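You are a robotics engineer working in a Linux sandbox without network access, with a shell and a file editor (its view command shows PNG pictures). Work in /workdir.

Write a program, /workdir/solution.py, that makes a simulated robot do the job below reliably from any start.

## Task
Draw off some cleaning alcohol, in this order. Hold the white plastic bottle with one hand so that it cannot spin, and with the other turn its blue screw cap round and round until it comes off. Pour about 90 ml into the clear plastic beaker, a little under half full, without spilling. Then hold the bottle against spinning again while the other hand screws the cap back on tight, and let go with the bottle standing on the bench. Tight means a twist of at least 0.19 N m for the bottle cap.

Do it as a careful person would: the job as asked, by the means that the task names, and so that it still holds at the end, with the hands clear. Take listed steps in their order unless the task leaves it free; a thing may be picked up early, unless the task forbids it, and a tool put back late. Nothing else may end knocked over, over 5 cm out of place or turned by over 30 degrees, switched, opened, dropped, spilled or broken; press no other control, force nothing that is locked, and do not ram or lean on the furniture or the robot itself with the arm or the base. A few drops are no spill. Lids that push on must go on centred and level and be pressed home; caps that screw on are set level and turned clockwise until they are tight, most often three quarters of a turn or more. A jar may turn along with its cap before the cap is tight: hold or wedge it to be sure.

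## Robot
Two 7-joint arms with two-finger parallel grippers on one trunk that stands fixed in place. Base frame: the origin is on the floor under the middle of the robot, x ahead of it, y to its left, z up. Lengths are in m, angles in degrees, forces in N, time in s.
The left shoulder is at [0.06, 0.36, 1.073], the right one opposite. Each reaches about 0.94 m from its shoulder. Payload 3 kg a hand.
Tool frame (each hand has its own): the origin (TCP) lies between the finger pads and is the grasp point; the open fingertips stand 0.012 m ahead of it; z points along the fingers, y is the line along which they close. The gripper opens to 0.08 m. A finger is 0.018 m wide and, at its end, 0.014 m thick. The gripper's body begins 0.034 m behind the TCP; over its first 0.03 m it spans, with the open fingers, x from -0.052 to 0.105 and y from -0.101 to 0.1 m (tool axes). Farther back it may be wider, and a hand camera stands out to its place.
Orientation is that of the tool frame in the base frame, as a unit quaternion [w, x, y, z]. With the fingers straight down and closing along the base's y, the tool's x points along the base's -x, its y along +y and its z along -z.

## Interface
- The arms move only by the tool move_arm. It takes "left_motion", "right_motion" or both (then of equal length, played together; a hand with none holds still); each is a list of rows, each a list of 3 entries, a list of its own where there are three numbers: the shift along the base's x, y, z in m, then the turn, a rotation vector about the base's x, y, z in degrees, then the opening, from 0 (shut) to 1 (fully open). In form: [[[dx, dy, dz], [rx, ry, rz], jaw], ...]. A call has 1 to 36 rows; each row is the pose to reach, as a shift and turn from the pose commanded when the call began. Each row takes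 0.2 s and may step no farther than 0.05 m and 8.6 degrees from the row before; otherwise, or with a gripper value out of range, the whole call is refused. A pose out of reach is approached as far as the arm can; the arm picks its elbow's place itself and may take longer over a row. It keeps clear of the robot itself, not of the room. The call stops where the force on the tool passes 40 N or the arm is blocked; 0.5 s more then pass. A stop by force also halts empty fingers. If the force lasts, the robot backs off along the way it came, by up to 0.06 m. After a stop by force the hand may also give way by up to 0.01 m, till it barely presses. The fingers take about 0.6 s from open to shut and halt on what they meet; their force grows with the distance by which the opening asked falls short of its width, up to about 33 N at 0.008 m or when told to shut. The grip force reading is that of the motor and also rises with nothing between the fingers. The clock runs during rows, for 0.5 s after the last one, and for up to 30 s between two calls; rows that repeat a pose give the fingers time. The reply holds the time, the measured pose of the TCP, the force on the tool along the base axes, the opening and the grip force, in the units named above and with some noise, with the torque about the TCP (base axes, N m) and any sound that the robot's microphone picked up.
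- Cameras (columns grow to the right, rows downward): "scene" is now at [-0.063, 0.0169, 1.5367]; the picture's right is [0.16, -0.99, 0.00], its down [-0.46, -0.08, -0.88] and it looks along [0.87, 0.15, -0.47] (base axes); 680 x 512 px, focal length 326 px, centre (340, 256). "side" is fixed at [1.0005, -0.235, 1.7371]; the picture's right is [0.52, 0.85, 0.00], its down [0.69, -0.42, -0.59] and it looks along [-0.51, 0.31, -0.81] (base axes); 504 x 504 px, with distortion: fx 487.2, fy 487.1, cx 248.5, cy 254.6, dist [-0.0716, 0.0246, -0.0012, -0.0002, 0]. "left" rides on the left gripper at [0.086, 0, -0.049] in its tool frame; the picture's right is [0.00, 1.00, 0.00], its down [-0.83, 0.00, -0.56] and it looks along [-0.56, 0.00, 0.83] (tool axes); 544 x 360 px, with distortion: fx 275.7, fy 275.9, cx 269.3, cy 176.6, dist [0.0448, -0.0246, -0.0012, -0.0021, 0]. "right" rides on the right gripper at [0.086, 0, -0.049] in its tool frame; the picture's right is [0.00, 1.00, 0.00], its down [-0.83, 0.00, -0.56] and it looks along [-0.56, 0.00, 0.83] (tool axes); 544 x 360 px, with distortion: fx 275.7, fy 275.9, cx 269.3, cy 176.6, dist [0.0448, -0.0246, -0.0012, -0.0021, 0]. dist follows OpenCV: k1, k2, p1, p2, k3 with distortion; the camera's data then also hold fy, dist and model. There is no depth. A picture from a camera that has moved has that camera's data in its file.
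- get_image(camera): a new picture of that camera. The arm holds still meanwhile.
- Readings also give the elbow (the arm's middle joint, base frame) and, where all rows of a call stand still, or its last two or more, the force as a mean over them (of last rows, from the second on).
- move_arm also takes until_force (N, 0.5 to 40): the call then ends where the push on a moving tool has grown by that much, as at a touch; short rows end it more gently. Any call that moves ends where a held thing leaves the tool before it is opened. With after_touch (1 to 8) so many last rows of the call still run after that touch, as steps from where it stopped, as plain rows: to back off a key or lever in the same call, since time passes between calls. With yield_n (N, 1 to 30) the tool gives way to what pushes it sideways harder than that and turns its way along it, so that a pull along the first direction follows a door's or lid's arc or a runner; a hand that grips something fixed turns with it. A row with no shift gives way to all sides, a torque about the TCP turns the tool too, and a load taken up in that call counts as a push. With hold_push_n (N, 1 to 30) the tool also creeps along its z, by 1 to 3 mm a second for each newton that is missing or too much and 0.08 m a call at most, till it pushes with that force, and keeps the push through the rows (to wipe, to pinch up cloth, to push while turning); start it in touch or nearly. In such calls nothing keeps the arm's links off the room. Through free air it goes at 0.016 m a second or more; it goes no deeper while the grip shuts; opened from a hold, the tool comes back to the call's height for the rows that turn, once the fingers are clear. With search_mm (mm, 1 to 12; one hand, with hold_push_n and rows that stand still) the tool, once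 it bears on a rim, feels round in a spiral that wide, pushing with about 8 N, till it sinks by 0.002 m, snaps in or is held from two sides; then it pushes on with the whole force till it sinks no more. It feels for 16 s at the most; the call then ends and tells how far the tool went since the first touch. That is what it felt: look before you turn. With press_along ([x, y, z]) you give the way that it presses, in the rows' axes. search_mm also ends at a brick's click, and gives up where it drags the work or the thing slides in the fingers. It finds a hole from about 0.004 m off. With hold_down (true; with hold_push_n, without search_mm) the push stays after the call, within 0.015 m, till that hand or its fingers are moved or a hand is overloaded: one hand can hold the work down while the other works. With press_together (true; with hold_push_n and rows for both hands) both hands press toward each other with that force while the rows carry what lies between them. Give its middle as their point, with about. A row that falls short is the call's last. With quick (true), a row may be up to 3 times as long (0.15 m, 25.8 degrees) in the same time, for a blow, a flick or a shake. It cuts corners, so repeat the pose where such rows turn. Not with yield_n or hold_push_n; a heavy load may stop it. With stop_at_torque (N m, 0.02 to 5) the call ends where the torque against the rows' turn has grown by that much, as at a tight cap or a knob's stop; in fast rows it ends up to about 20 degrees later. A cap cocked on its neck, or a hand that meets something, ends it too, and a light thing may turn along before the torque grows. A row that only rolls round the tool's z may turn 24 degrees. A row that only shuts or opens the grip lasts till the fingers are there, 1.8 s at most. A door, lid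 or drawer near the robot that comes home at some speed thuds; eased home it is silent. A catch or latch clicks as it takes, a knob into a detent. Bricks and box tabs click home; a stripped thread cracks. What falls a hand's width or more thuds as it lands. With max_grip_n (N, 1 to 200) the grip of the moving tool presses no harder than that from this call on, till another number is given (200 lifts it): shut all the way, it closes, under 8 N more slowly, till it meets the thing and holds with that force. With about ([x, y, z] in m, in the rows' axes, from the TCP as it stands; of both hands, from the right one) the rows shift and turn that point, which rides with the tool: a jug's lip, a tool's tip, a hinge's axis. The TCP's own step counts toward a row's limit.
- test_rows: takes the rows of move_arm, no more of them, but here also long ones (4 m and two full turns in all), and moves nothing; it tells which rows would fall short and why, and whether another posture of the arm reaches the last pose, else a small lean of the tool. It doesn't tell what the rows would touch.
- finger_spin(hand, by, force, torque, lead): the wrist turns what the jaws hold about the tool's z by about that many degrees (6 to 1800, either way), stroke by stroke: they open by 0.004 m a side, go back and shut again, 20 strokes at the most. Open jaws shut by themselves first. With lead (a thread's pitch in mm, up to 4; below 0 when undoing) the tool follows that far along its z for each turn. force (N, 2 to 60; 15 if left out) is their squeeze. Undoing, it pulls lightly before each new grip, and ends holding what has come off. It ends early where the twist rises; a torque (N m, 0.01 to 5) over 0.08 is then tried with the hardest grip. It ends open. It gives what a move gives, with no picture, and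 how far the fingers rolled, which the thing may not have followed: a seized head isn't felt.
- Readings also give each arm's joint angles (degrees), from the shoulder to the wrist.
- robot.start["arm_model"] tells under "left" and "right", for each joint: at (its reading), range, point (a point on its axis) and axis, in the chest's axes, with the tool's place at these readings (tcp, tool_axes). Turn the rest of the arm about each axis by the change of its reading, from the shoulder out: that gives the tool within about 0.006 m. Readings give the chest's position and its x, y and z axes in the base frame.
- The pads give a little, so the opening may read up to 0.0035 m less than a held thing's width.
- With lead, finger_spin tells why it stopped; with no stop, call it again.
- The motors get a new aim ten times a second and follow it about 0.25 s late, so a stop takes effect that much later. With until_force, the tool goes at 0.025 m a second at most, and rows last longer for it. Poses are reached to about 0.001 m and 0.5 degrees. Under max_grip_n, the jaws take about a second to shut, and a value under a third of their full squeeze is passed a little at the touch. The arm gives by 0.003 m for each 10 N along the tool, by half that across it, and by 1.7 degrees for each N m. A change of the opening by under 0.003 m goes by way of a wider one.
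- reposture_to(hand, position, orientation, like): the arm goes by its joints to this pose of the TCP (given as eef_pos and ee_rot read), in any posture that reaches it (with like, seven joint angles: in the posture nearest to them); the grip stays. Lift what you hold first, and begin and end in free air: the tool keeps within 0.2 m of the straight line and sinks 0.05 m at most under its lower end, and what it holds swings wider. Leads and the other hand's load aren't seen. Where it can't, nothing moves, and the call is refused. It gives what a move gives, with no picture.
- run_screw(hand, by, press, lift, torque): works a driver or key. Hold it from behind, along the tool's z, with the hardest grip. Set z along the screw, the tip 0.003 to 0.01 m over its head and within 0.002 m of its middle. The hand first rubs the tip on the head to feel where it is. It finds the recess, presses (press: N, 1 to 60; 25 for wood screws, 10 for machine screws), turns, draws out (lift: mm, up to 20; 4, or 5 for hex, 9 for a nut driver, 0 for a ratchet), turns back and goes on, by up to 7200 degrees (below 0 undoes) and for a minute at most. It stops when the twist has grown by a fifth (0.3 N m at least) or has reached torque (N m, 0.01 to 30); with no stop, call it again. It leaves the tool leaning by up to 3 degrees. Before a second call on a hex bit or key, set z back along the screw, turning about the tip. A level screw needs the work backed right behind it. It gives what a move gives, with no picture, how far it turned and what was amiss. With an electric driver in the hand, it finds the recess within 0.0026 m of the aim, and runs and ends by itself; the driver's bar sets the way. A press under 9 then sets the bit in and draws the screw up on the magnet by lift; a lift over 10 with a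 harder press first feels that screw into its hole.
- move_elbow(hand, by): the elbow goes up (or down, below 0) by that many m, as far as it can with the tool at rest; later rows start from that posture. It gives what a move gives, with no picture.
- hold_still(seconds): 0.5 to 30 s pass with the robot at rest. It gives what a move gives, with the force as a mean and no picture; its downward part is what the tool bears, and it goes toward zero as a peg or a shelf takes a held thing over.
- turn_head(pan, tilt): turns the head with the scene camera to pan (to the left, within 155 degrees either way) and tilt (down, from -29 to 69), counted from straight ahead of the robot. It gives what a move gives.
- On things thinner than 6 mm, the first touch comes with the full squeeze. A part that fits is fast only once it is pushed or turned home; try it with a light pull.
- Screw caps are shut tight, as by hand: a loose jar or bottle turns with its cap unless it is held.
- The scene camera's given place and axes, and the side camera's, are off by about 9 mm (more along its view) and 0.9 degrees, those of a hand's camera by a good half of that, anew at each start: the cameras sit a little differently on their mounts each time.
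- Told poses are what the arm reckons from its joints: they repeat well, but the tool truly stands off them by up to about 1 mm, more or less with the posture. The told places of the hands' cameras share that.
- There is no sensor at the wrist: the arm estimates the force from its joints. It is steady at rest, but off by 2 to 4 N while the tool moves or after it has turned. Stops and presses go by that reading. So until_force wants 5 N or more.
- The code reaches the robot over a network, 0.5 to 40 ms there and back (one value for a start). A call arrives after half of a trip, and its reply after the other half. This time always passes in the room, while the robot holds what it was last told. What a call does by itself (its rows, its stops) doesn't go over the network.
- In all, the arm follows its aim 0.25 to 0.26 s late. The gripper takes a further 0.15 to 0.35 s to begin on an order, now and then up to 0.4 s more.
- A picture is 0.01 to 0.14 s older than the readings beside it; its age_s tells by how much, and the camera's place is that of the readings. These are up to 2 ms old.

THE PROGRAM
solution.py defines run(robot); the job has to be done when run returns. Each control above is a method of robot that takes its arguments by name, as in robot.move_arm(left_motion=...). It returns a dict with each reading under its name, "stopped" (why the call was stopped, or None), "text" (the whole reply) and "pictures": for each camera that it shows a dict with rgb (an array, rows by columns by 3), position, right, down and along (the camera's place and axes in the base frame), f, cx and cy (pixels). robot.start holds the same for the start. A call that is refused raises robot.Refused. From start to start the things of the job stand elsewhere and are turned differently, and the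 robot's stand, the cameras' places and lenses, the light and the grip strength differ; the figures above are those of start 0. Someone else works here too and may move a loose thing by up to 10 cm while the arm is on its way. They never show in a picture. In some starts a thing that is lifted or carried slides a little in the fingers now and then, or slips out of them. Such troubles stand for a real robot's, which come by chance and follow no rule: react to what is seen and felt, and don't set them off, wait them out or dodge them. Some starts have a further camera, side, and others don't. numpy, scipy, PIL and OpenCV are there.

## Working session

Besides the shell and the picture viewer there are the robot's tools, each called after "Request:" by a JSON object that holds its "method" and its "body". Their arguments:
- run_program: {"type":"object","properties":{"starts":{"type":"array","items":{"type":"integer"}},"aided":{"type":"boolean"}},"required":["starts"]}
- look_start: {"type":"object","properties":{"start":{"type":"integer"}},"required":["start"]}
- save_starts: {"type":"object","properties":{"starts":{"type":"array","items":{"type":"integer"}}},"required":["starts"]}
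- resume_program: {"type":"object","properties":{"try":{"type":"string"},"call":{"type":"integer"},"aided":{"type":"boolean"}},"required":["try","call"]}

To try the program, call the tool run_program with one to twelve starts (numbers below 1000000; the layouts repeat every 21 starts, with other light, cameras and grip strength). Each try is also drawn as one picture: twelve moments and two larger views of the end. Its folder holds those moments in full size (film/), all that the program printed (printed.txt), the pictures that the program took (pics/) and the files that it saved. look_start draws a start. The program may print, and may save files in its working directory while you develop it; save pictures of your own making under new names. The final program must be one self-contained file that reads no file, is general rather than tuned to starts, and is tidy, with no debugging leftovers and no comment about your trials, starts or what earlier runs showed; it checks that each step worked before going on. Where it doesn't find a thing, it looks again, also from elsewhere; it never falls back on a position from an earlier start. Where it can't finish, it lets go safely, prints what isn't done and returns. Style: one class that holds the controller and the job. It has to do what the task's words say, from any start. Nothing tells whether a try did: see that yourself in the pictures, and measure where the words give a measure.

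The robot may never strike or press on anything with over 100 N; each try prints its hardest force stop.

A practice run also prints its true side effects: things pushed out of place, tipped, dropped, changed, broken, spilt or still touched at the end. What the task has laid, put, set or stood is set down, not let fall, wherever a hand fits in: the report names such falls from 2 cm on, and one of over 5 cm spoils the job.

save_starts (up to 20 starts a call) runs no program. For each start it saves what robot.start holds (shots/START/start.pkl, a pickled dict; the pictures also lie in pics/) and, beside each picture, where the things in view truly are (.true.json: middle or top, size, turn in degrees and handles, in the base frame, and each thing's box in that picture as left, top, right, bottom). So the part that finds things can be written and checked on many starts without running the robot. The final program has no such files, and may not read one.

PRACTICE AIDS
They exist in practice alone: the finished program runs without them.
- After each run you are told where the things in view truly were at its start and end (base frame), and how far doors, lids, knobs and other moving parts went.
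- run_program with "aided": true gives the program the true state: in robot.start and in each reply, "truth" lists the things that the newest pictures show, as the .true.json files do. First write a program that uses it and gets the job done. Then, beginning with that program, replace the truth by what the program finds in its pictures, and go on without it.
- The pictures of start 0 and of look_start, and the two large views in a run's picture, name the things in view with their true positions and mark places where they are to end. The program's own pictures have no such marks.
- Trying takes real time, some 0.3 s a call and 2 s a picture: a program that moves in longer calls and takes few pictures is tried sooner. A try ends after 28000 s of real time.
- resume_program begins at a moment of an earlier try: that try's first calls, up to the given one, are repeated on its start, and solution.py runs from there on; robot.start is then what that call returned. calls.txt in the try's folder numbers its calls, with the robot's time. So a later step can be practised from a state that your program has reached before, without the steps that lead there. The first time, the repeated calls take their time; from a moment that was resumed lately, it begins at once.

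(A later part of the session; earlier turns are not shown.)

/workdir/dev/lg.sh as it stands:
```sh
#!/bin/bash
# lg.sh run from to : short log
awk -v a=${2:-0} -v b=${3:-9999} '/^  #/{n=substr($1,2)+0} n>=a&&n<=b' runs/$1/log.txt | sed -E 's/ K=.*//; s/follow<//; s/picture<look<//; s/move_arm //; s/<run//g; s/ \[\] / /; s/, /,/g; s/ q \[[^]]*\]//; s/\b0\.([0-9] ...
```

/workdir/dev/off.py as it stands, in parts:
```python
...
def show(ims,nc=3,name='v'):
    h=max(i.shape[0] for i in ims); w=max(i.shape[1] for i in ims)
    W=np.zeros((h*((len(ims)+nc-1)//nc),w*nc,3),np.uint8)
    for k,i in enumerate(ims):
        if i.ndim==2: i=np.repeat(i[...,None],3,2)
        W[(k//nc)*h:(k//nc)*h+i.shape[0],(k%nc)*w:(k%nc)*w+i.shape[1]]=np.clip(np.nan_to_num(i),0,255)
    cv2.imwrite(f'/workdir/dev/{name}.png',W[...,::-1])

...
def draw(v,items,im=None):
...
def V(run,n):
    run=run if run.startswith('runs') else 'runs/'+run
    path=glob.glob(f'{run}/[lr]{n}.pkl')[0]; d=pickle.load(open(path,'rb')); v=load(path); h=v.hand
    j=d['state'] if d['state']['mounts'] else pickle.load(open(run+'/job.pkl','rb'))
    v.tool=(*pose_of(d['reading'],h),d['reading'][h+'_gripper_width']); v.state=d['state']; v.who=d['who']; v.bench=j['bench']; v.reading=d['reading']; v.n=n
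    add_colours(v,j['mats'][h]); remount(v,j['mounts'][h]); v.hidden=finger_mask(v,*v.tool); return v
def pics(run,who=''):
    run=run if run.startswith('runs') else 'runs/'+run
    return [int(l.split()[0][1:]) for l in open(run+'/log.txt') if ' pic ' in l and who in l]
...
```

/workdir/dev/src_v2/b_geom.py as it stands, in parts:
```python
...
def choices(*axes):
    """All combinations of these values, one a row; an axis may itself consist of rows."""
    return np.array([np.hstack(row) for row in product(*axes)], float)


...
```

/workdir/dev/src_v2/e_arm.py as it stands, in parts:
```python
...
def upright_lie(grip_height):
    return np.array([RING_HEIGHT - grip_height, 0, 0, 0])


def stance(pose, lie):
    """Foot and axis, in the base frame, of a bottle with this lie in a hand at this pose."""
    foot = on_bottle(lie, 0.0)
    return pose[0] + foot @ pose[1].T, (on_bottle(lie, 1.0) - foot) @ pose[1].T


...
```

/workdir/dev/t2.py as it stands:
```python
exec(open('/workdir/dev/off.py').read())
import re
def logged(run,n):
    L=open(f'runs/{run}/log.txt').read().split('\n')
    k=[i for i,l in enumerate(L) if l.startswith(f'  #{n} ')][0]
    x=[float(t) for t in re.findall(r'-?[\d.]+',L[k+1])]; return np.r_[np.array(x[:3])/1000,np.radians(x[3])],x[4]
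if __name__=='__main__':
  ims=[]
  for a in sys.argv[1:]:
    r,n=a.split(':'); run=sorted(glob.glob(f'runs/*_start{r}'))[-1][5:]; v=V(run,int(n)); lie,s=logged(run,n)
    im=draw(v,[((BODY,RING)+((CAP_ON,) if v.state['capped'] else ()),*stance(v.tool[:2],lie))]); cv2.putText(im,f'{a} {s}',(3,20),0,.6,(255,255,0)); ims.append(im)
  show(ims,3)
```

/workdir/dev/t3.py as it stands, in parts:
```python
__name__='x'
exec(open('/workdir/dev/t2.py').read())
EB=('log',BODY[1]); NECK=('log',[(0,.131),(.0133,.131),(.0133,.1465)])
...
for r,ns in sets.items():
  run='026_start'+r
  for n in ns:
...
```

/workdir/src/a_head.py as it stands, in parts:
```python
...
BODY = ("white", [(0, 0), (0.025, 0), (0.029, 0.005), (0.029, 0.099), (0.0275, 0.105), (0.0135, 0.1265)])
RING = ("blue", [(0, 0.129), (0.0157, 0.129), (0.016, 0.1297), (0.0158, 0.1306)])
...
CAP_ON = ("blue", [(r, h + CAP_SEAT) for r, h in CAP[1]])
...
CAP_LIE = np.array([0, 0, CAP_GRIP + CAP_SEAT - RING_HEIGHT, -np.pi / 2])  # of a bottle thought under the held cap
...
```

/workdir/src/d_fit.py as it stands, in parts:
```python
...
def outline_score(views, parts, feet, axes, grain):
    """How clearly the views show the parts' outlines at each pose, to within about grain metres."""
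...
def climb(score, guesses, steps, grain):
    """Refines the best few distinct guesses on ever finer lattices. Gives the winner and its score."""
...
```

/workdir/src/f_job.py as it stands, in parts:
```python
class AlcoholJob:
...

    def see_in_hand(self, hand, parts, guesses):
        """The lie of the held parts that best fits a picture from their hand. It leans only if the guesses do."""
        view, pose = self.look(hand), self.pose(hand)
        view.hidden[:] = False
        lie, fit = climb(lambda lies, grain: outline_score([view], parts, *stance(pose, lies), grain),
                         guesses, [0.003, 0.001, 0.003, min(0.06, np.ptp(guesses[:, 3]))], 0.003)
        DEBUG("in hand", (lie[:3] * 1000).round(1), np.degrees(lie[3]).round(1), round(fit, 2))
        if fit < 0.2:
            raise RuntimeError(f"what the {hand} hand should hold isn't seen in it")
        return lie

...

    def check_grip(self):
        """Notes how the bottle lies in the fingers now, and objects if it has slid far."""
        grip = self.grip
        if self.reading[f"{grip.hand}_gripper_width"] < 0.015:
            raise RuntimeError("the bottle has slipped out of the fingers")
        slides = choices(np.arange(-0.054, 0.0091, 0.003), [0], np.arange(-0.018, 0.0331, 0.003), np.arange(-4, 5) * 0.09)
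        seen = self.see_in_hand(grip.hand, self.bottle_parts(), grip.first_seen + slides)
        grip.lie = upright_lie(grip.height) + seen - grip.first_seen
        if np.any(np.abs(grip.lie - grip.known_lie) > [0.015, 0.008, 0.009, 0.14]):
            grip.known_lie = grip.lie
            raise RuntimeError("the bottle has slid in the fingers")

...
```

```bash
cd /workdir && cat > dev/t4.py <<'E'
__name__='x'
exec(open('/workdir/dev/t2.py').read())
EB=('log',BODY[1]); NECK=('log',[(0,.131),(.0133,.131),(.0133,.1465)])
TIPS=('log',[(.0157,.129),(.016,.1297),(.0159,.1306),(.015,.131)]); TB=('blue',TIPS[1]); ER=('log',RING[1])
var={'old':(BODY,RING),'b':(EB,RING,NECK,TIPS),'c':(EB,RING,NECK,TB),'e':(EB,ER,NECK,TIPS)}
k=sys.argv[1]; exec(open('src/d_fit.py').read().replace('0.75',sys.argv[2]))
slides = choices(np.arange(-0.054, 0.0091, 0.003), [0], np.arange(-0.018, 0.0331, 0.003), np.arange(-4, 5) * 0.09)
for r in sys.argv[3:]:
  run='026_start'+r; R=[]
  for n in pics(run,'check_grip')[:26]:
    v=V(run,n); v.hidden[:]=False
    if v.state['capped'] or (R and v.hand!=h): continue
    h=v.hand
    lie,s=climb(lambda l,g:outline_score([v],var[k],*stance(v.tool[:2],l),g),v.state['grip'].first_seen+slides,[.003,.001,.003,.06],.003)
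    R.append(lie*[1e3,1e3,1e3,57.3])
  R=np.array(R); print(k,sys.argv[2],r,len(R),'first',(v.state['grip'].first_seen*1e3).round(1),'med',np.median(R,0).round(1),'sd',R.std(0).round(2),'ptp',np.ptp(R,0).round(1))
E
(python dev/t4.py c 0.75 110 113 118 122; python dev/t4.py c 0.87 110 113 118 122) & (python dev/t4.py b 0.87 110 113 118 122;python dev/t4.py e 0.87 110 113 118 122); wait
```

```text
c 0.75 110 23 first [67.6  0.9  3.   0. ] med [65.7 -1.4  0.2  3.1] sd [0.24 0.31 0.27 0.82] ptp [1.  1.  1.1 3.8]
c 0.75 113 18 first [70.5 -1.8  3.1  0. ] med [71.3 -0.6  1.6  1.9] sd [0.23 0.23 0.15 0.9 ] ptp [1.  1.  0.6 3.5]
c 0.75 118 20 first [68.   0.3  0.5  0. ] med [67.9  0.4  0.8  1.2] sd [0.28 0.26 0.21 0.27] ptp [0.9 1.  0.8 1. ]
c 0.75 122 20 first [69.2  2.3 -0.3  0. ] med [69.5  0.8 -0.2  1.3] sd [0.35 0.27 0.17 1.28] ptp [1.2 1.  0.7 4.9]
b 0.87 110 23 first [67.6  0.9  3.   0. ] med [65.9 -1.3  0.1  2.9] sd [0.36 0.33 0.34 1.35] ptp [1.8 1.  1.3 6.5]
b 0.87 113 18 first [70.5 -1.8  3.1  0. ] med [71.3 -0.6  1.6  1.2] sd [0.14 0.22 0.19 0.34] ptp [0.6 0.9 0.8 1.4]
b 0.87 118 20 first [68.   0.3  0.5  0. ] med [68.   0.4  0.8  1.2] sd [0.28 0.27 0.23 0.12] ptp [1.  1.  1.  0.5]
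b 0.87 122 20 first [69.2  2.3 -0.3  0. ] med [69.6  0.8 -0.1  1.1] sd [0.28 0.28 0.14 0.37] ptp [1.2 1.  0.6 1.3]
c 0.87 110 23 first [67.6  0.9  3.   0. ] med [65.7 -1.4  0.3  3.1] sd [0.2  0.29 0.23 0.7 ] ptp [0.8 0.9 1.  2.5]
c 0.87 113 18 first [70.5 -1.8  3.1  0. ] med [71.3 -0.6  1.6  1.4] sd [0.14 0.2  0.21 0.36] ptp [0.6 0.9 0.8 1.2]
c 0.87 118 20 first [68.   0.3  0.5  0. ] med [67.9  0.4  0.7  1.2] sd [0.26 0.26 0.21 0.17] ptp [1.  1.  0.7 0.8]
c 0.87 122 20 first [69.2  2.3 -0.3  0. ] med [69.6  0.8 -0.2  1.2] sd [0.29 0.28 0.18 0.38] ptp [1.  1.  0.8 1.2]
e 0.87 110 23 first [67.6  0.9  3.   0. ] med [66.  -1.1  0.2  2.6] sd [0.24 0.43 1.58 1.86] ptp [1.2 1.8 5.6 7.4]
e 0.87 113 18 first [70.5 -1.8  3.1  0. ] med [71.3 -0.6  1.6  1.4] sd [0.15 0.21 0.19 0.66] ptp [0.6 0.9 0.6 3. ]
e 0.87 118 20 first [68.   0.3  0.5  0. ] med [67.9  0.4  0.9  1.2] sd [0.28 0.26 0.2  0.09] ptp [1.  1.  0.8 0.4]
e 0.87 122 20 first [69.2  2.3 -0.3  0. ] med [69.5  0.8 -0.1  1.3] sd [0.31 0.3  0.19 0.72] ptp [1.1 1.  0.8 3.1]
```

```bash
cd /workdir && cat > dev/t4.py <<'E'
__name__='x'
exec(open('/workdir/dev/t2.py').read())
EB=('log',BODY[1]); NECK=('log',[(0,.131),(.0133,.131),(.0133,.1465)])
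TIPS=('log',[(.0157,.129),(.016,.1297),(.0159,.1306),(.015,.131)]); TB=('blue',TIPS[1]); EC=('log',CAP_ON[1])
exec(open('src/d_fit.py').read().replace('0.75','0.87'))
near = np.arange(-0.009, 0.0091, 0.003)
def fit(v,parts):
    v.hidden[:]=False
    lie,s=climb(lambda l,g:outline_score([v],parts,*stance(v.tool[:2],l),g),upright_lie(v.state['grip'].height)+choices(near,near/3,near,[-.03,.03]),[.003,.001,.003,.06],.003)
    return '%5.1f %4.1f %4.1f %4.1f %.2f |'%(*lie*[1e3,1e3,1e3,57.3],s)
for r in sys.argv[1:]:
  run='026_start'+r; vs=[V(run,n) for n in pics(run,'see_in_hand')[:8]]
  k=[v.state['capped'] for v in vs].index(False)
  print(r,fit(vs[k-1],(EB,RING,TB,CAP_ON)),fit(vs[k-1],(EB,RING,TB,EC)),'open',fit(vs[k],(EB,RING,TB,NECK)))
E
python dev/t4.py 110 113 114 115 117 & python dev/t4.py 118 119 120 121 122 123; wait
```

```text
110  68.0  0.6  1.2 -0.9 0.76 |  67.9  0.7  1.8  0.7 0.72 | open  65.7 -1.8  0.2  4.5 0.71 |
113  70.0 -2.1  1.3  4.9 0.71 |  69.8 -2.1  1.7  5.2 0.69 | open  71.3 -0.5  1.3  1.7 0.72 |
114  68.4 -0.1  3.2  0.1 0.64 |  68.3 -0.1  3.3  0.6 0.63 | open  68.4 -0.4  3.1  1.1 0.67 |
115  68.3  0.7  0.6  0.5 0.64 |  67.9  0.7  1.0  1.7 0.64 | open  68.4  0.5  0.8  0.7 0.67 |
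117  68.7  1.0  1.9  0.3 0.64 |  68.6  1.0  2.1  0.8 0.64 | open  68.7  1.0  2.0  1.0 0.66 |
118  68.0  0.3  0.4  0.8 0.65 |  67.8  0.3  0.6  1.2 0.64 | open  67.8  0.0  0.8  1.1 0.68 |
119  69.0  0.2  2.0  0.3 0.64 |  69.0  0.1  1.9  0.5 0.64 | open  69.0 -0.6  1.6  1.0 0.67 |
120  66.1  1.9  0.3  0.9 0.67 |  66.1  1.8  0.4  0.8 0.66 | open  66.4  1.2  0.3  0.7 0.73 |
121  65.8  0.5 -0.1  0.7 0.64 |  65.8  0.5  0.0  0.6 0.65 | open  66.1  0.5  0.2  1.1 0.66 |
122  69.4  1.2 -0.0  0.5 0.64 |  69.4  1.2  0.1  0.6 0.63 | open  69.5  0.9 -0.4  1.6 0.67 |
123  69.4  1.2  4.1  0.9 0.66 |  69.3  1.2  4.2  0.9 0.66 | open  69.6  1.2  4.0  1.1 0.73 |
```

```bash
cd /workdir && dev/lg.sh 026_start116 36 57 170 | grep -v " pic "; n=$(grep -B8 SETBACK runs/026_start117/log.txt | grep -o '^  #[0-9]*' | tail -1 | tr -dc 0-9); echo; dev/lg.sh 026_start117 $((n-16)) $n 170| grep -v " pic "; echo; grep -B4 -A3 SETBACK runs/026_start119/log.txt | cut -c1-420
```

```text
  #36 right jaws<take_bottle<fetch<hold_for_capping t 61.2 [.8579,-.0555,.9887] F [1.0,-8.4,.8] w .0639 
  #37 right jaws<take_bottle<fetch<hold_for_capping t 63.0 [.858,-.0556,.9887] F [.2,-8.3,.9] w .0566 
in hand [43.5  .9  .2] .0 .59
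  #39 right move<carry<set_down t 64.6 [.8577,-.0556,1.0064] F [-1.1,-8.9,-.6] w .0564 
in hand [32.2  3.7 -1.1] -5.8 .55
  #41 right move<carry<set_down t 67.2 [.7807,-.0451,1.0182] F [-.9,-8.3,-.7] w .0552 
in hand [21.3  3.8 -.5] -8.9 .5
SETBACK the bottle has slid in the fingers
  #43 left jaws<clear_hands t 68.5 [.42,.3996,1.2499] F [.1,-.5,2.1] w .08 
in hand [16.2  3.5  2.6] -11.9 .36
  #45 right move<carry<set_down t 71.1 [.7809,-.0453,1.0342] F [.0,-8.8,-2.2] w .0552 
in hand [21.2  3.8 -.2] -10.8 .49
  #47 right move<carry<set_down t 73.9 [.8197,-.0369,1.03] F [-1.1,-8.2,-2.3] w .0552 
  #48 right move<carry<set_down t 74.8 [.8208,-.0371,1.0299] F [-.4,-8.4,-2.0] w .0552 
in hand [17.2  3.4  2.4] -13.6 .39
  #50 right move<set_down<stand_bottle_nearby t 76.4 [.8209,-.0372,1.023] F [-.4,-8.2,-2.5] w .0552 
  #51 right touch_down<set_down<stand_bottle_nearby t 80.5 [.8209,-.0377,1.0115] F [.7,-2.4,-.3] w .0552 ["stopped in row 18 (right hand): the force on the tool changed b
  #52 right jaws<let_go<set_down<stand_bottle_nearby t 81.9 [.82,-.0376,1.0119] F [-.6,-.3,1.0] w .0593 
  #53 right jaws<let_go<set_down<stand_bottle_nearby t 82.8 [.8204,-.0376,1.0119] F [-.6,.4,.0] w .0633 
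  #54 right jaws<let_go<set_down<stand_bottle_nearby t 84.0 [.8204,-.0377,1.0119] F [-.7,.1,.6] w .08 
  #55 right move<let_go<set_down t 86.7 [.807,-.1219,1.0116] F [-.3,-.7,1.6] w .08 
  #57 right move<rise<let_go t 89.3 [.8071,-.1213,1.184] F [-.2,.8,.9] w .08 
confirm bottle [ .8106 -.0507  .9039] .289
confirm wide bottle [ .8095 -.0551  .9039] .3692
SETBACK the bottle is no longer seen where it was

  #138 right move<carry<set_down t 258.0 [.5781,-.1174,.9824] F [3.1,-7.3,2.9] w .0555 
in hand [67.2  .4  2.5] 1.2 .59
  #140 right move<carry<set_down t 260.4 [.6179,-.0481,.9837] F [2.8,-7.9,3.7] w .0555 
in hand [67.4  .5  2.7] 1.4 .61
  #142 right move<carry<set_down t 262.9 [.6585,.0205,.9827] F [2.6,-8.5,2.0] w .0555 
in hand [67.6  .4  2.5] 1.0 .63
  #144 right move<set_down<pour t 264.5 [.6589,.0205,.9724] F [3.0,-7.4,3.3] w .0555 
  #145 right touch_down<set_down<pour t 268.0 [.6589,.0204,.9651] F [.2,1.1,-1.0] w .0555 ["stopped in row 15 (right hand): the force on the tool changed by as much as wa
  #146 reposture_to left travel<park<let_go<set_down t 270.4 [.5944,.2419,1.2603] F [-1.6,1.8,3.3] w .0795 
  #147 reposture_to left travel<park<let_go<set_down t 272.2 [.4205,.3992,1.25] F [-2.2,2.0,-.6] w .0795 
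  #148 right jaws<let_go<set_down<pour t 273.6 [.6582,.0208,.9649] F [-.1,1.4,-1.8] w .0597 
  #149 right jaws<let_go<set_down<pour t 274.6 [.6582,.0208,.9649] F [-.2,.9,-1.3] w .0635 
  #150 right jaws<let_go<set_down<pour t 275.9 [.6583,.0207,.9649] F [.2,.9,-1.6] w .0795 
  #151 right move<let_go<set_down t 278.6 [.5737,.017,.9646] F [.1,.2,-.2] w .0795 
  #153 right move<rise<let_go t 281.6 [.5734,.0178,1.1818] F [-.1,.7,-1.9] w .0795 
  #154 right move<rise<let_go t 282.5 [.574,.0163,1.183] F [.0,.5,-1.8] w .0795 
confirm bottle [.6498 .0312 .902 ] .4916
confirm wide bottle [.6499 .0312 .902 ] .4917
SETBACK the bottle is no longer seen where it was

pour {'cost': 3.155, 'style': [66.959, -1.0, 20.0, 0.0], 'lift': 0.105, 'end': [-3, 49, 17, 70, 74, 46, -25]} watch 1.1233 [ 0.6867 -0.0721  0.9873] [  39.   -8.    1.  126. -119.   25.  -52.]
  #63 reposture_to left travel<pour<run<run t 166.8 [0.6873, 0.3694, 1.2034] q [4, 1, 3, 105, -40, 61, -71] F [0.3, -2.0, -0.4] w 0.0796 [] 
  #64 reposture_to left travel<pour<run<run t 168.5 [0.6786, 0.1749, 1.2274] q [12, -3, 11, 116, -79, 42, -62] F [0.7, -4.1, -2.1] w 0.0796 [] 
  #65 reposture_to REFUSED it found no way there; nothing moved {'hand': 'left', 'position': [0.5381835427576207, -0.025777184930911908, 1.1815113486340036], 'orientation': [0.09187389826210562, 0.7832561680006875, -0.11930068841701666, 0.6031884513568121], 'like': [38.847157173950826, -7.805222515442682, 0.530412558980228, 126.33461891555123, -119.26482122172445, 24.561394706235113, -52.37725999940212]}
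SETBACK it found no way there; nothing moved
  #66 move_arm left jaws<clear_hands<run<run t 169.5 [0.6785, 0.1753, 1.2278] q [12, -3, 11, 116, -78, 42, -62] F [0.5, -4.2, -0.6] w 0.0796 [] 
  #67 reposture_to left travel<park<clear_hands<run t 171.2 [0.5737, 0.3799, 1.2555] q [3, -19, 5, 121, -39, 66, -49] F [1.2, -3.3, -0.8] w 0.0796 [] 
  #68 reposture_to left travel<park<clear_hands<run t 173.6 [0.42, 0.3998, 1.2504] q [-6, -34, 0, 125, 0, 89, -36] F [-2.0, -0.9, -0.8] w 0.0796 [] 
```

```bash
cd /workdir && cat > dev/t3.py <<'E'
__name__='x'
exec(open('/workdir/dev/t2.py').read())
ims=[]
for a in sys.argv[1:]:
    r,n=a.split(':'); run=sorted(glob.glob(f'runs/*_start{r}'))[-1][5:]; v=V(run,int(n)); lie,s=logged(run,n); v.hidden[:]=False
    im=cv2.resize(draw(v,[((CAP_ON,),*stance(v.tool[:2],lie))])[200:360,170:370],None,fx=2,fy=2,interpolation=cv2.INTER_NEAREST); cv2.putText(im,f'{a} {(lie*[1e3,1e3,1e3,57.3]).round(1)}',(3,20),0,.55,(255,255,0)); ims.append(im)
show(ims,4)
E
python dev/t3.py 122:351 122:355 122:437 122:440 6:133 6:137 115:469 115:473; for r in runs/026*; do echo $r $(grep -A1 -E "see_in_hand<(pick_up|set_cap)" $r/log.txt | grep "in hand" | sed 's/in hand//'| tail -2) $(grep -E "on neck" $r/log.txt) $(grep -o "first touch: [^]]*" $r/log.txt); done
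```

```text
runs/026_start110 [ 0.7 -1.2 18.6] -90.0 0.74
runs/026_start113 [-0.5 -0.5 16.8] -90.0 0.7 [ 0.3 -0.2 16.7] -92.4 0.7 on neck [-0.0008 0.0003 0.0028]
runs/026_start114 [ 0.1 0.7 18.3] -90.0 0.72 [ 1.1 0.7 18.2] -93.2 0.78 on neck [-0.0001 0.0022 0.0036] first touch: [0.0004, 0.0022, -0.0093
runs/026_start115 [ 1.1 -0.3 17.8] -90.0 0.67 [ 1.5 0.1 18. ] -91.5 0.67 on neck [ 0. -0.0003 0.0036]
runs/026_start116 [-0.2 -0.2 19.4] -90.0 0.74 [-0.4 -0.2 20.5] -90.3 0.76 on neck [0.0002 0. 0.003 ]
runs/026_start117 [ 0.8 -0.8 18.1] -90.0 0.61 [ 0.9 -0.5 18.4] -90.6 0.62 on neck [-0.0001 -0.0002 0.0026]
runs/026_start118 [ 0.5 0.8 17.7] -90.0 0.73 [ 1.8 0.6 17.6] -93.8 0.74 on neck [-0.0001 0.002 0.0034] first touch: [-0.0003, 0.0015, -0.0093
runs/026_start119 [-0.6 -1.2 19.7] -90.0 0.72 [-0. -1. 19.3] -91.8 0.71 on neck [0.0001 0.0002 0.0039]
runs/026_start120 [ 0.1 -0.4 20.3] -90.0 0.74 [ 1. -0.3 19.7] -92.5 0.77 on neck [-0.0003 -0.0005 0.0046]
runs/026_start121 [-0.6 -0.5 19.8] -90.0 0.66 [ 0.2 -0.9 19.3] -90.7 0.7 on neck [0.0002 0.0003 0.0038] first touch: [-0.0005, 0.0003, -0.0091
runs/026_start122 [-0. 0. 19.1] -90.0 0.69 [ 1.4 -0. 18.4] -91.9 0.68 on neck [-0.0014 0.001 0.0041] first touch: [-0.0011, 0.0011, -0.0093
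runs/026_start123 [ 1. 1.1 17.1] -90.0 0.76 [ 2.6 0.9 16.5] -93.1 0.77 on neck [-0.0007 -0.0033 0.003 ] first touch: [-0.0007, -0.0033, -0.0092
```

View /workdir/dev/v.png

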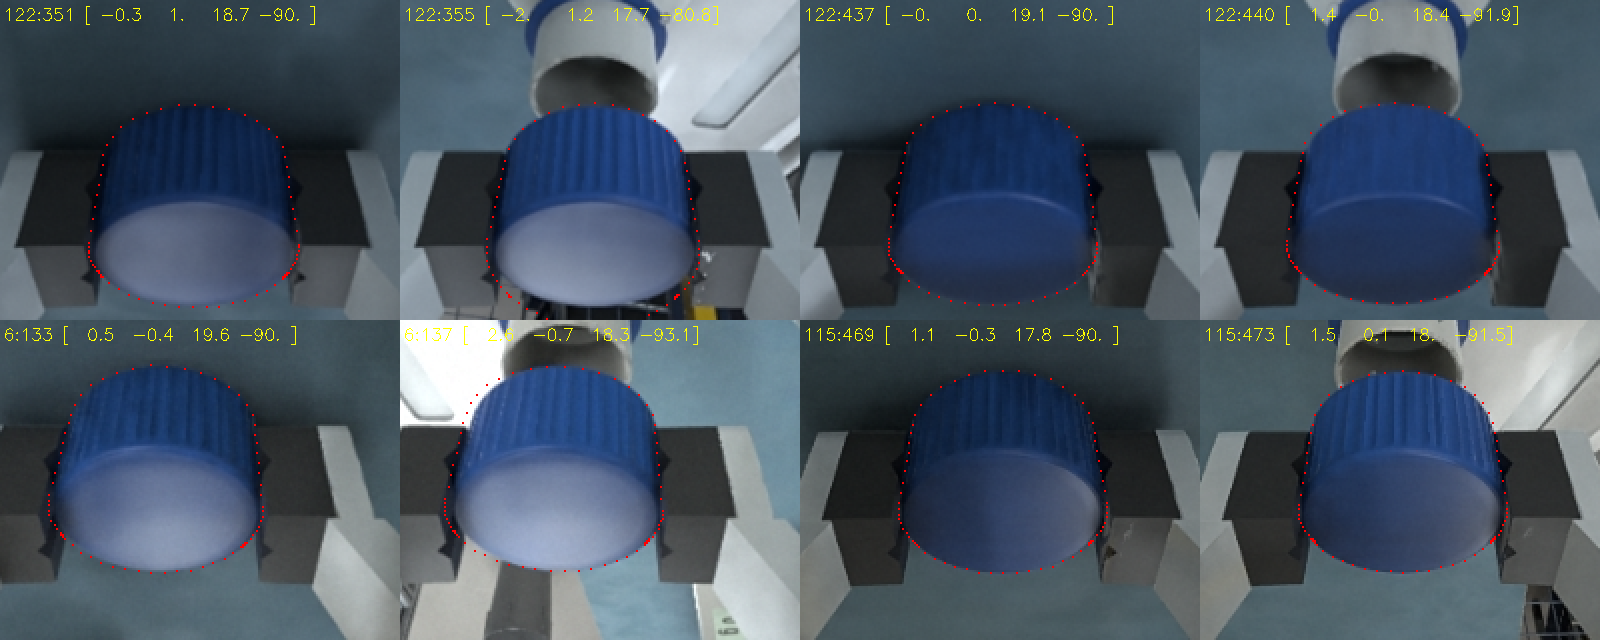

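```bash
cd /workdir && cat > dev/t4.py <<'E'
__name__='x'
exec(open('/workdir/dev/t2.py').read())
EC=('log',CAP_ON[1]); TOP=('log',[(0,.1502),(.0155,.1502),(.0155,.1503),(0,.1503)])
exec(open('src/d_fit.py').read().replace('0.75','0.87'))
def fit(v,parts,g):
    v.hidden[:]=False; sc=lambda l,g:outline_score([v],parts,*stance(v.tool[:2],l),g)
    return climb(sc,g,[.003,.001,.003,min(.06,np.ptp(g[:,3]))],.003)+(sc,)
near=np.arange(-0.006, 0.0061, 0.003); far=np.arange(-0.012, 0.0121, 0.003)
for run in sys.argv[1:]:
  A=pics(run,'see_in_hand<pick_up'); 
  for b in pics(run,'see_in_hand<set_cap'):
    a=max(x for x in A if x<b); va,vb=V(run,a),V(run,b); out=[]
    for parts in((EC,),(EC,CAP_ON),(EC,CAP_ON,TOP)):
        l0,s0,_=fit(va,parts,CAP_LIE+choices(near,near/3,near,[0])); l1,s1,sc=fit(vb,parts,l0+choices(far,[0],far,far*30))
        out.append('%4.1f %4.1f %4.1f d %4.1f %4.1f %4.1f %5.1f %.2f %.3f |'%(*l0[:3]*1e3,*(l1-l0)*[1e3,1e3,1e3,57.3],s1,np.diff(sc(np.array([l0,l1]),.00075))[0]))
    print(run[-3:],b,*out)
E
python dev/t4.py 026_start11{3,4,5,6,7,8} 023_start6 > /tmp/a & python dev/t4.py 026_start1{19,20,21,22,23} 025_start6 023_start{1,2,7}; wait; cat /tmp/a
```

```text
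119 259 -0.9 -1.2 19.8 d -1.5  0.1  0.8   0.3 0.69 0.014 | -0.7 -1.2 19.7 d  0.1  0.3 -0.0  -1.5 0.70 0.016 | -0.3 -1.3 19.6 d -0.5  0.3  0.0  -1.1 0.65 0.013 |
120 213 -0.9 -0.6 21.0 d  0.2  0.1 -0.4  -0.6 0.70 0.008 | -0.2 -0.5 20.5 d  1.0  0.2 -0.7  -2.5 0.73 0.010 | -0.1 -0.5 20.6 d  0.1  0.1 -0.4  -1.3 0.69 0.031 |
121 228 -1.8 -0.4 20.7 d -1.7 -0.1  0.6   3.7 0.69 0.008 | -1.3 -0.3 20.2 d  1.8 -0.5 -1.0  -1.6 0.69 0.018 | -1.0 -0.2 20.3 d  1.1 -0.7 -1.0  -1.2 0.64 0.032 |
122 355 -15.0  1.0 11.9 d 13.0  0.8  8.1   0.7 0.77 0.113 | -0.4  1.0 18.8 d -0.3  0.2  0.1   1.2 0.66 0.006 | -0.6  1.0 18.9 d  0.7  0.1 -0.1  -1.4 0.69 0.003 |
122 440 -1.4  0.0 20.1 d -0.8  0.0  0.1   1.8 0.70 0.014 | -0.4 -0.1 19.5 d  1.0  0.1 -0.7  -1.2 0.69 0.007 |  0.3  0.0 19.3 d  0.4 -0.0 -0.6  -1.2 0.65 0.030 |
123 241 -0.4  0.7 18.0 d -0.7  0.5  0.4   0.4 0.69 0.019 |  0.9  1.1 17.2 d  1.4 -0.3 -0.6  -2.6 0.72 0.019 |  1.1  1.1 17.3 d  0.7 -0.3 -0.5  -1.8 0.69 0.036 |
rt6 137 -1.1 -0.4 21.1 d -3.3 -0.7  1.6   5.8 0.68 0.013 | -0.2 -0.2 20.2 d -1.1  0.0  0.4   2.0 0.62 0.007 | -0.4 -0.4 20.6 d  0.3  0.2 -0.8  -0.5 0.63 0.028 |
rt1 200 -2.0  0.2 19.6 d  0.7  0.2 -0.8  -1.8 0.66 0.027 | -1.7  0.3 19.5 d  0.2  0.1 -0.6  -0.8 0.70 0.031 | -1.4  0.4 19.4 d  0.0  0.1 -0.6  -1.3 0.66 0.064 |
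rt2 200 -2.7 -1.2 20.2 d -2.7  0.8  1.1   3.7 0.69 0.004 | -0.2 -0.9 18.5 d  0.1  0.3  0.6  -2.4 0.71 0.019 | -1.1 -0.8 19.5 d  0.7  0.2 -0.1  -2.0 0.67 0.041 |
rt7 288 -1.2 -1.1 18.8 d -3.1  0.7  1.5   3.3 0.71 0.011 |  0.6 -0.4 17.7 d -0.3 -0.0  0.3  -1.1 0.65 0.011 |  0.7 -0.4 17.8 d  0.1  0.1 -0.2  -1.8 0.62 0.011 |
113 222 -2.2  0.1 18.0 d -0.1  0.0  0.1  -0.1 0.68 0.001 | -0.7 -0.5 17.1 d  0.9  0.2 -0.4  -2.6 0.68 0.016 | -0.3 -0.5 16.9 d  0.4  0.3 -0.2  -2.2 0.65 0.035 |
114 223 -1.7  1.3 19.5 d  5.5 -0.9 -2.9  -6.2 0.71 -0.002 | -0.0  0.7 18.5 d  1.2 -0.1 -0.3  -3.4 0.74 0.024 | -0.3  0.7 18.7 d  0.2 -0.2  0.1  -1.2 0.71 0.005 |
115 473  0.4 -0.4 18.3 d -2.3  0.2  1.6   3.6 0.71 0.023 |  0.8 -0.3 18.1 d  0.0  0.3  0.2  -0.3 0.68 0.022 |  0.6 -0.4 18.2 d -1.1  0.3  0.8   2.1 0.66 0.022 |
116 287 -1.2 -0.2 20.1 d  0.5 -0.2  0.6  -0.6 0.70 0.063 | -0.4 -0.2 19.5 d -0.0 -0.0  1.0  -0.5 0.73 0.088 | -0.1 -0.1 19.6 d -0.1 -0.1  0.8  -0.9 0.69 0.051 |
117 223 -0.9 -0.5 19.4 d -3.9 -0.3  2.2   6.9 0.70 0.023 |  0.4 -0.9 18.5 d  0.7  0.4 -0.2  -0.8 0.64 0.014 |  0.2 -0.9 18.8 d  0.4  0.4 -0.2  -0.9 0.64 0.017 |
118 191 -1.2  0.3 18.8 d  0.7 -0.2  0.0  -1.7 0.71 0.023 | -0.5  0.4 18.3 d  1.2  0.0 -0.2  -2.1 0.72 0.034 |  0.0  0.6 18.2 d  0.7 -0.2 -0.0  -2.0 0.68 0.026 |
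rt6 342 -2.6 -0.9 22.5 d -0.6 -0.6  0.3   0.3 0.78 0.006 | -2.2 -1.0 22.0 d  1.0 -0.0 -0.6  -1.6 0.78 0.004 | -1.9 -1.1 22.0 d  3.0  0.1 -2.1  -4.9 0.80 0.081 |
rt6 423 -3.9 -0.8 23.9 d -0.1  0.1 -0.0   1.0 0.79 -0.000 | -2.8 -0.2 23.0 d -0.4  0.0  0.4   0.3 0.77 0.003 | -2.8 -0.3 23.1 d  2.9 -0.0 -1.8  -5.0 0.79 0.013 |
rt6 511 -3.1 -1.3 22.8 d  0.3 -0.1 -0.1   1.1 0.78 0.007 | -1.9 -0.7 21.7 d  2.3 -0.2 -1.1  -3.0 0.78 0.015 | -1.7 -0.6 21.7 d  3.4 -0.3 -2.1  -4.8 0.80 0.075 |
rt6 602 -3.4 -1.0 23.2 d -1.5  0.1  0.5   3.2 0.78 0.005 | -2.6 -0.4 22.5 d  0.6  0.1 -0.5  -0.9 0.77 0.003 | -2.3 -0.5 22.4 d  2.4  0.2 -1.7  -4.8 0.78 0.016 |
rt6 754 -2.0 -0.7 23.0 d  0.3 -0.1  0.1  -0.0 0.78 0.006 | -1.5 -0.9 22.5 d -0.1 -0.1  0.2   0.8 0.78 0.003 | -1.9 -0.7 22.8 d  3.9  0.2 -2.3  -5.1 0.78 0.036 |
rt6 844 -2.8 -1.0 22.4 d  2.7  0.4 -1.2  -3.7 0.76 0.028 | -0.9 -0.3 20.6 d  0.6 -0.4 -0.6   0.2 0.77 0.020 | -1.1 -0.3 21.0 d  2.3 -0.2 -0.9  -5.1 0.78 0.092 |
```

```bash
cd /workdir && for r in runs/026*; do echo $r $(grep -E "^survey (bottle|beaker)" $r/log.txt | head -2 | sed 's/survey//') $(grep -E "^fetch" $r/log.txt | sed -E "s/.*lift': //" ) P $(grep -E "^pour" $r/log.txt | sed -E "s/.*cost': ([0-9.]+).*lift': ([0-9.]+).*/\1 \2/" ); done
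```

```text
runs/026_start110 bottle [0.8334 0.1266 0.9038] 0.3653 beaker [0.6608 0.0779 0.9038] 0.4651 0.018} P 2.694 0.018 1.939 0.018 1.958 0.018
runs/026_start113 bottle [0.855 0.1826 0.8998] 0.3625 beaker [0.726 0.1073 0.8998] 0.4685 0.018} P 2.337 0.018
runs/026_start114 bottle [ 0.7794 -0.0952 0.902 ] 0.335 beaker [ 0.8847 -0.0222 0.902 ] 0.4667 0.018} P 2.248 0.018
runs/026_start115 bottle [0.8297 0.02 0.903 ] 0.3766 beaker [ 0.7801 -0.0992 0.903 ] 0.4319 0.018} P 2.272 0.018 1.953 0.018 2.181 0.018
runs/026_start116 bottle [ 0.8577 -0.0558 0.9039] 0.3685 beaker [0.7333 0.0378 0.9039] 0.4603 0.018} 0.042} P 2.319 0.018
runs/026_start117 bottle [0.6567 0.0212 0.902 ] 0.3242 beaker [ 0.635 -0.1812 0.902 ] 0.3244 P 2.281 0.018
runs/026_start118 bottle [ 0.7146 -0.0324 0.9016] 0.3373 beaker [0.7462 0.1166 0.9016] 0.4182 P 2.291 0.018
runs/026_start119 bottle [0.6637 0.2962 0.9015] 0.3217 beaker [ 0.7974 -0.1066 0.9015] 0.4503 P 3.155 0.105 2.237 0.018
runs/026_start120 bottle [0.6282 0.2942 0.9043] 0.3081 beaker [ 0.8345 -0.0309 0.9043] 0.454 P 2.342 0.018
runs/026_start121 bottle [ 0.7759 -0.0515 0.9039] 0.3867 beaker [ 0.9552 -0.2051 0.9039] 0.5326 0.018} P 2.665 0.042
runs/026_start122 bottle [0.878 0.1121 0.9017] 0.3699 beaker [ 0.7686 -0.0432 0.9017] 0.4749 0.018} P 2.297 0.018 1.857 0.018
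runs/026_start123 bottle [0.7913 0.2368 0.9011] 0.3544 beaker [ 0.7895 -0.0656 0.9011] 0.4664 0.018} P 2.298 0.018
```

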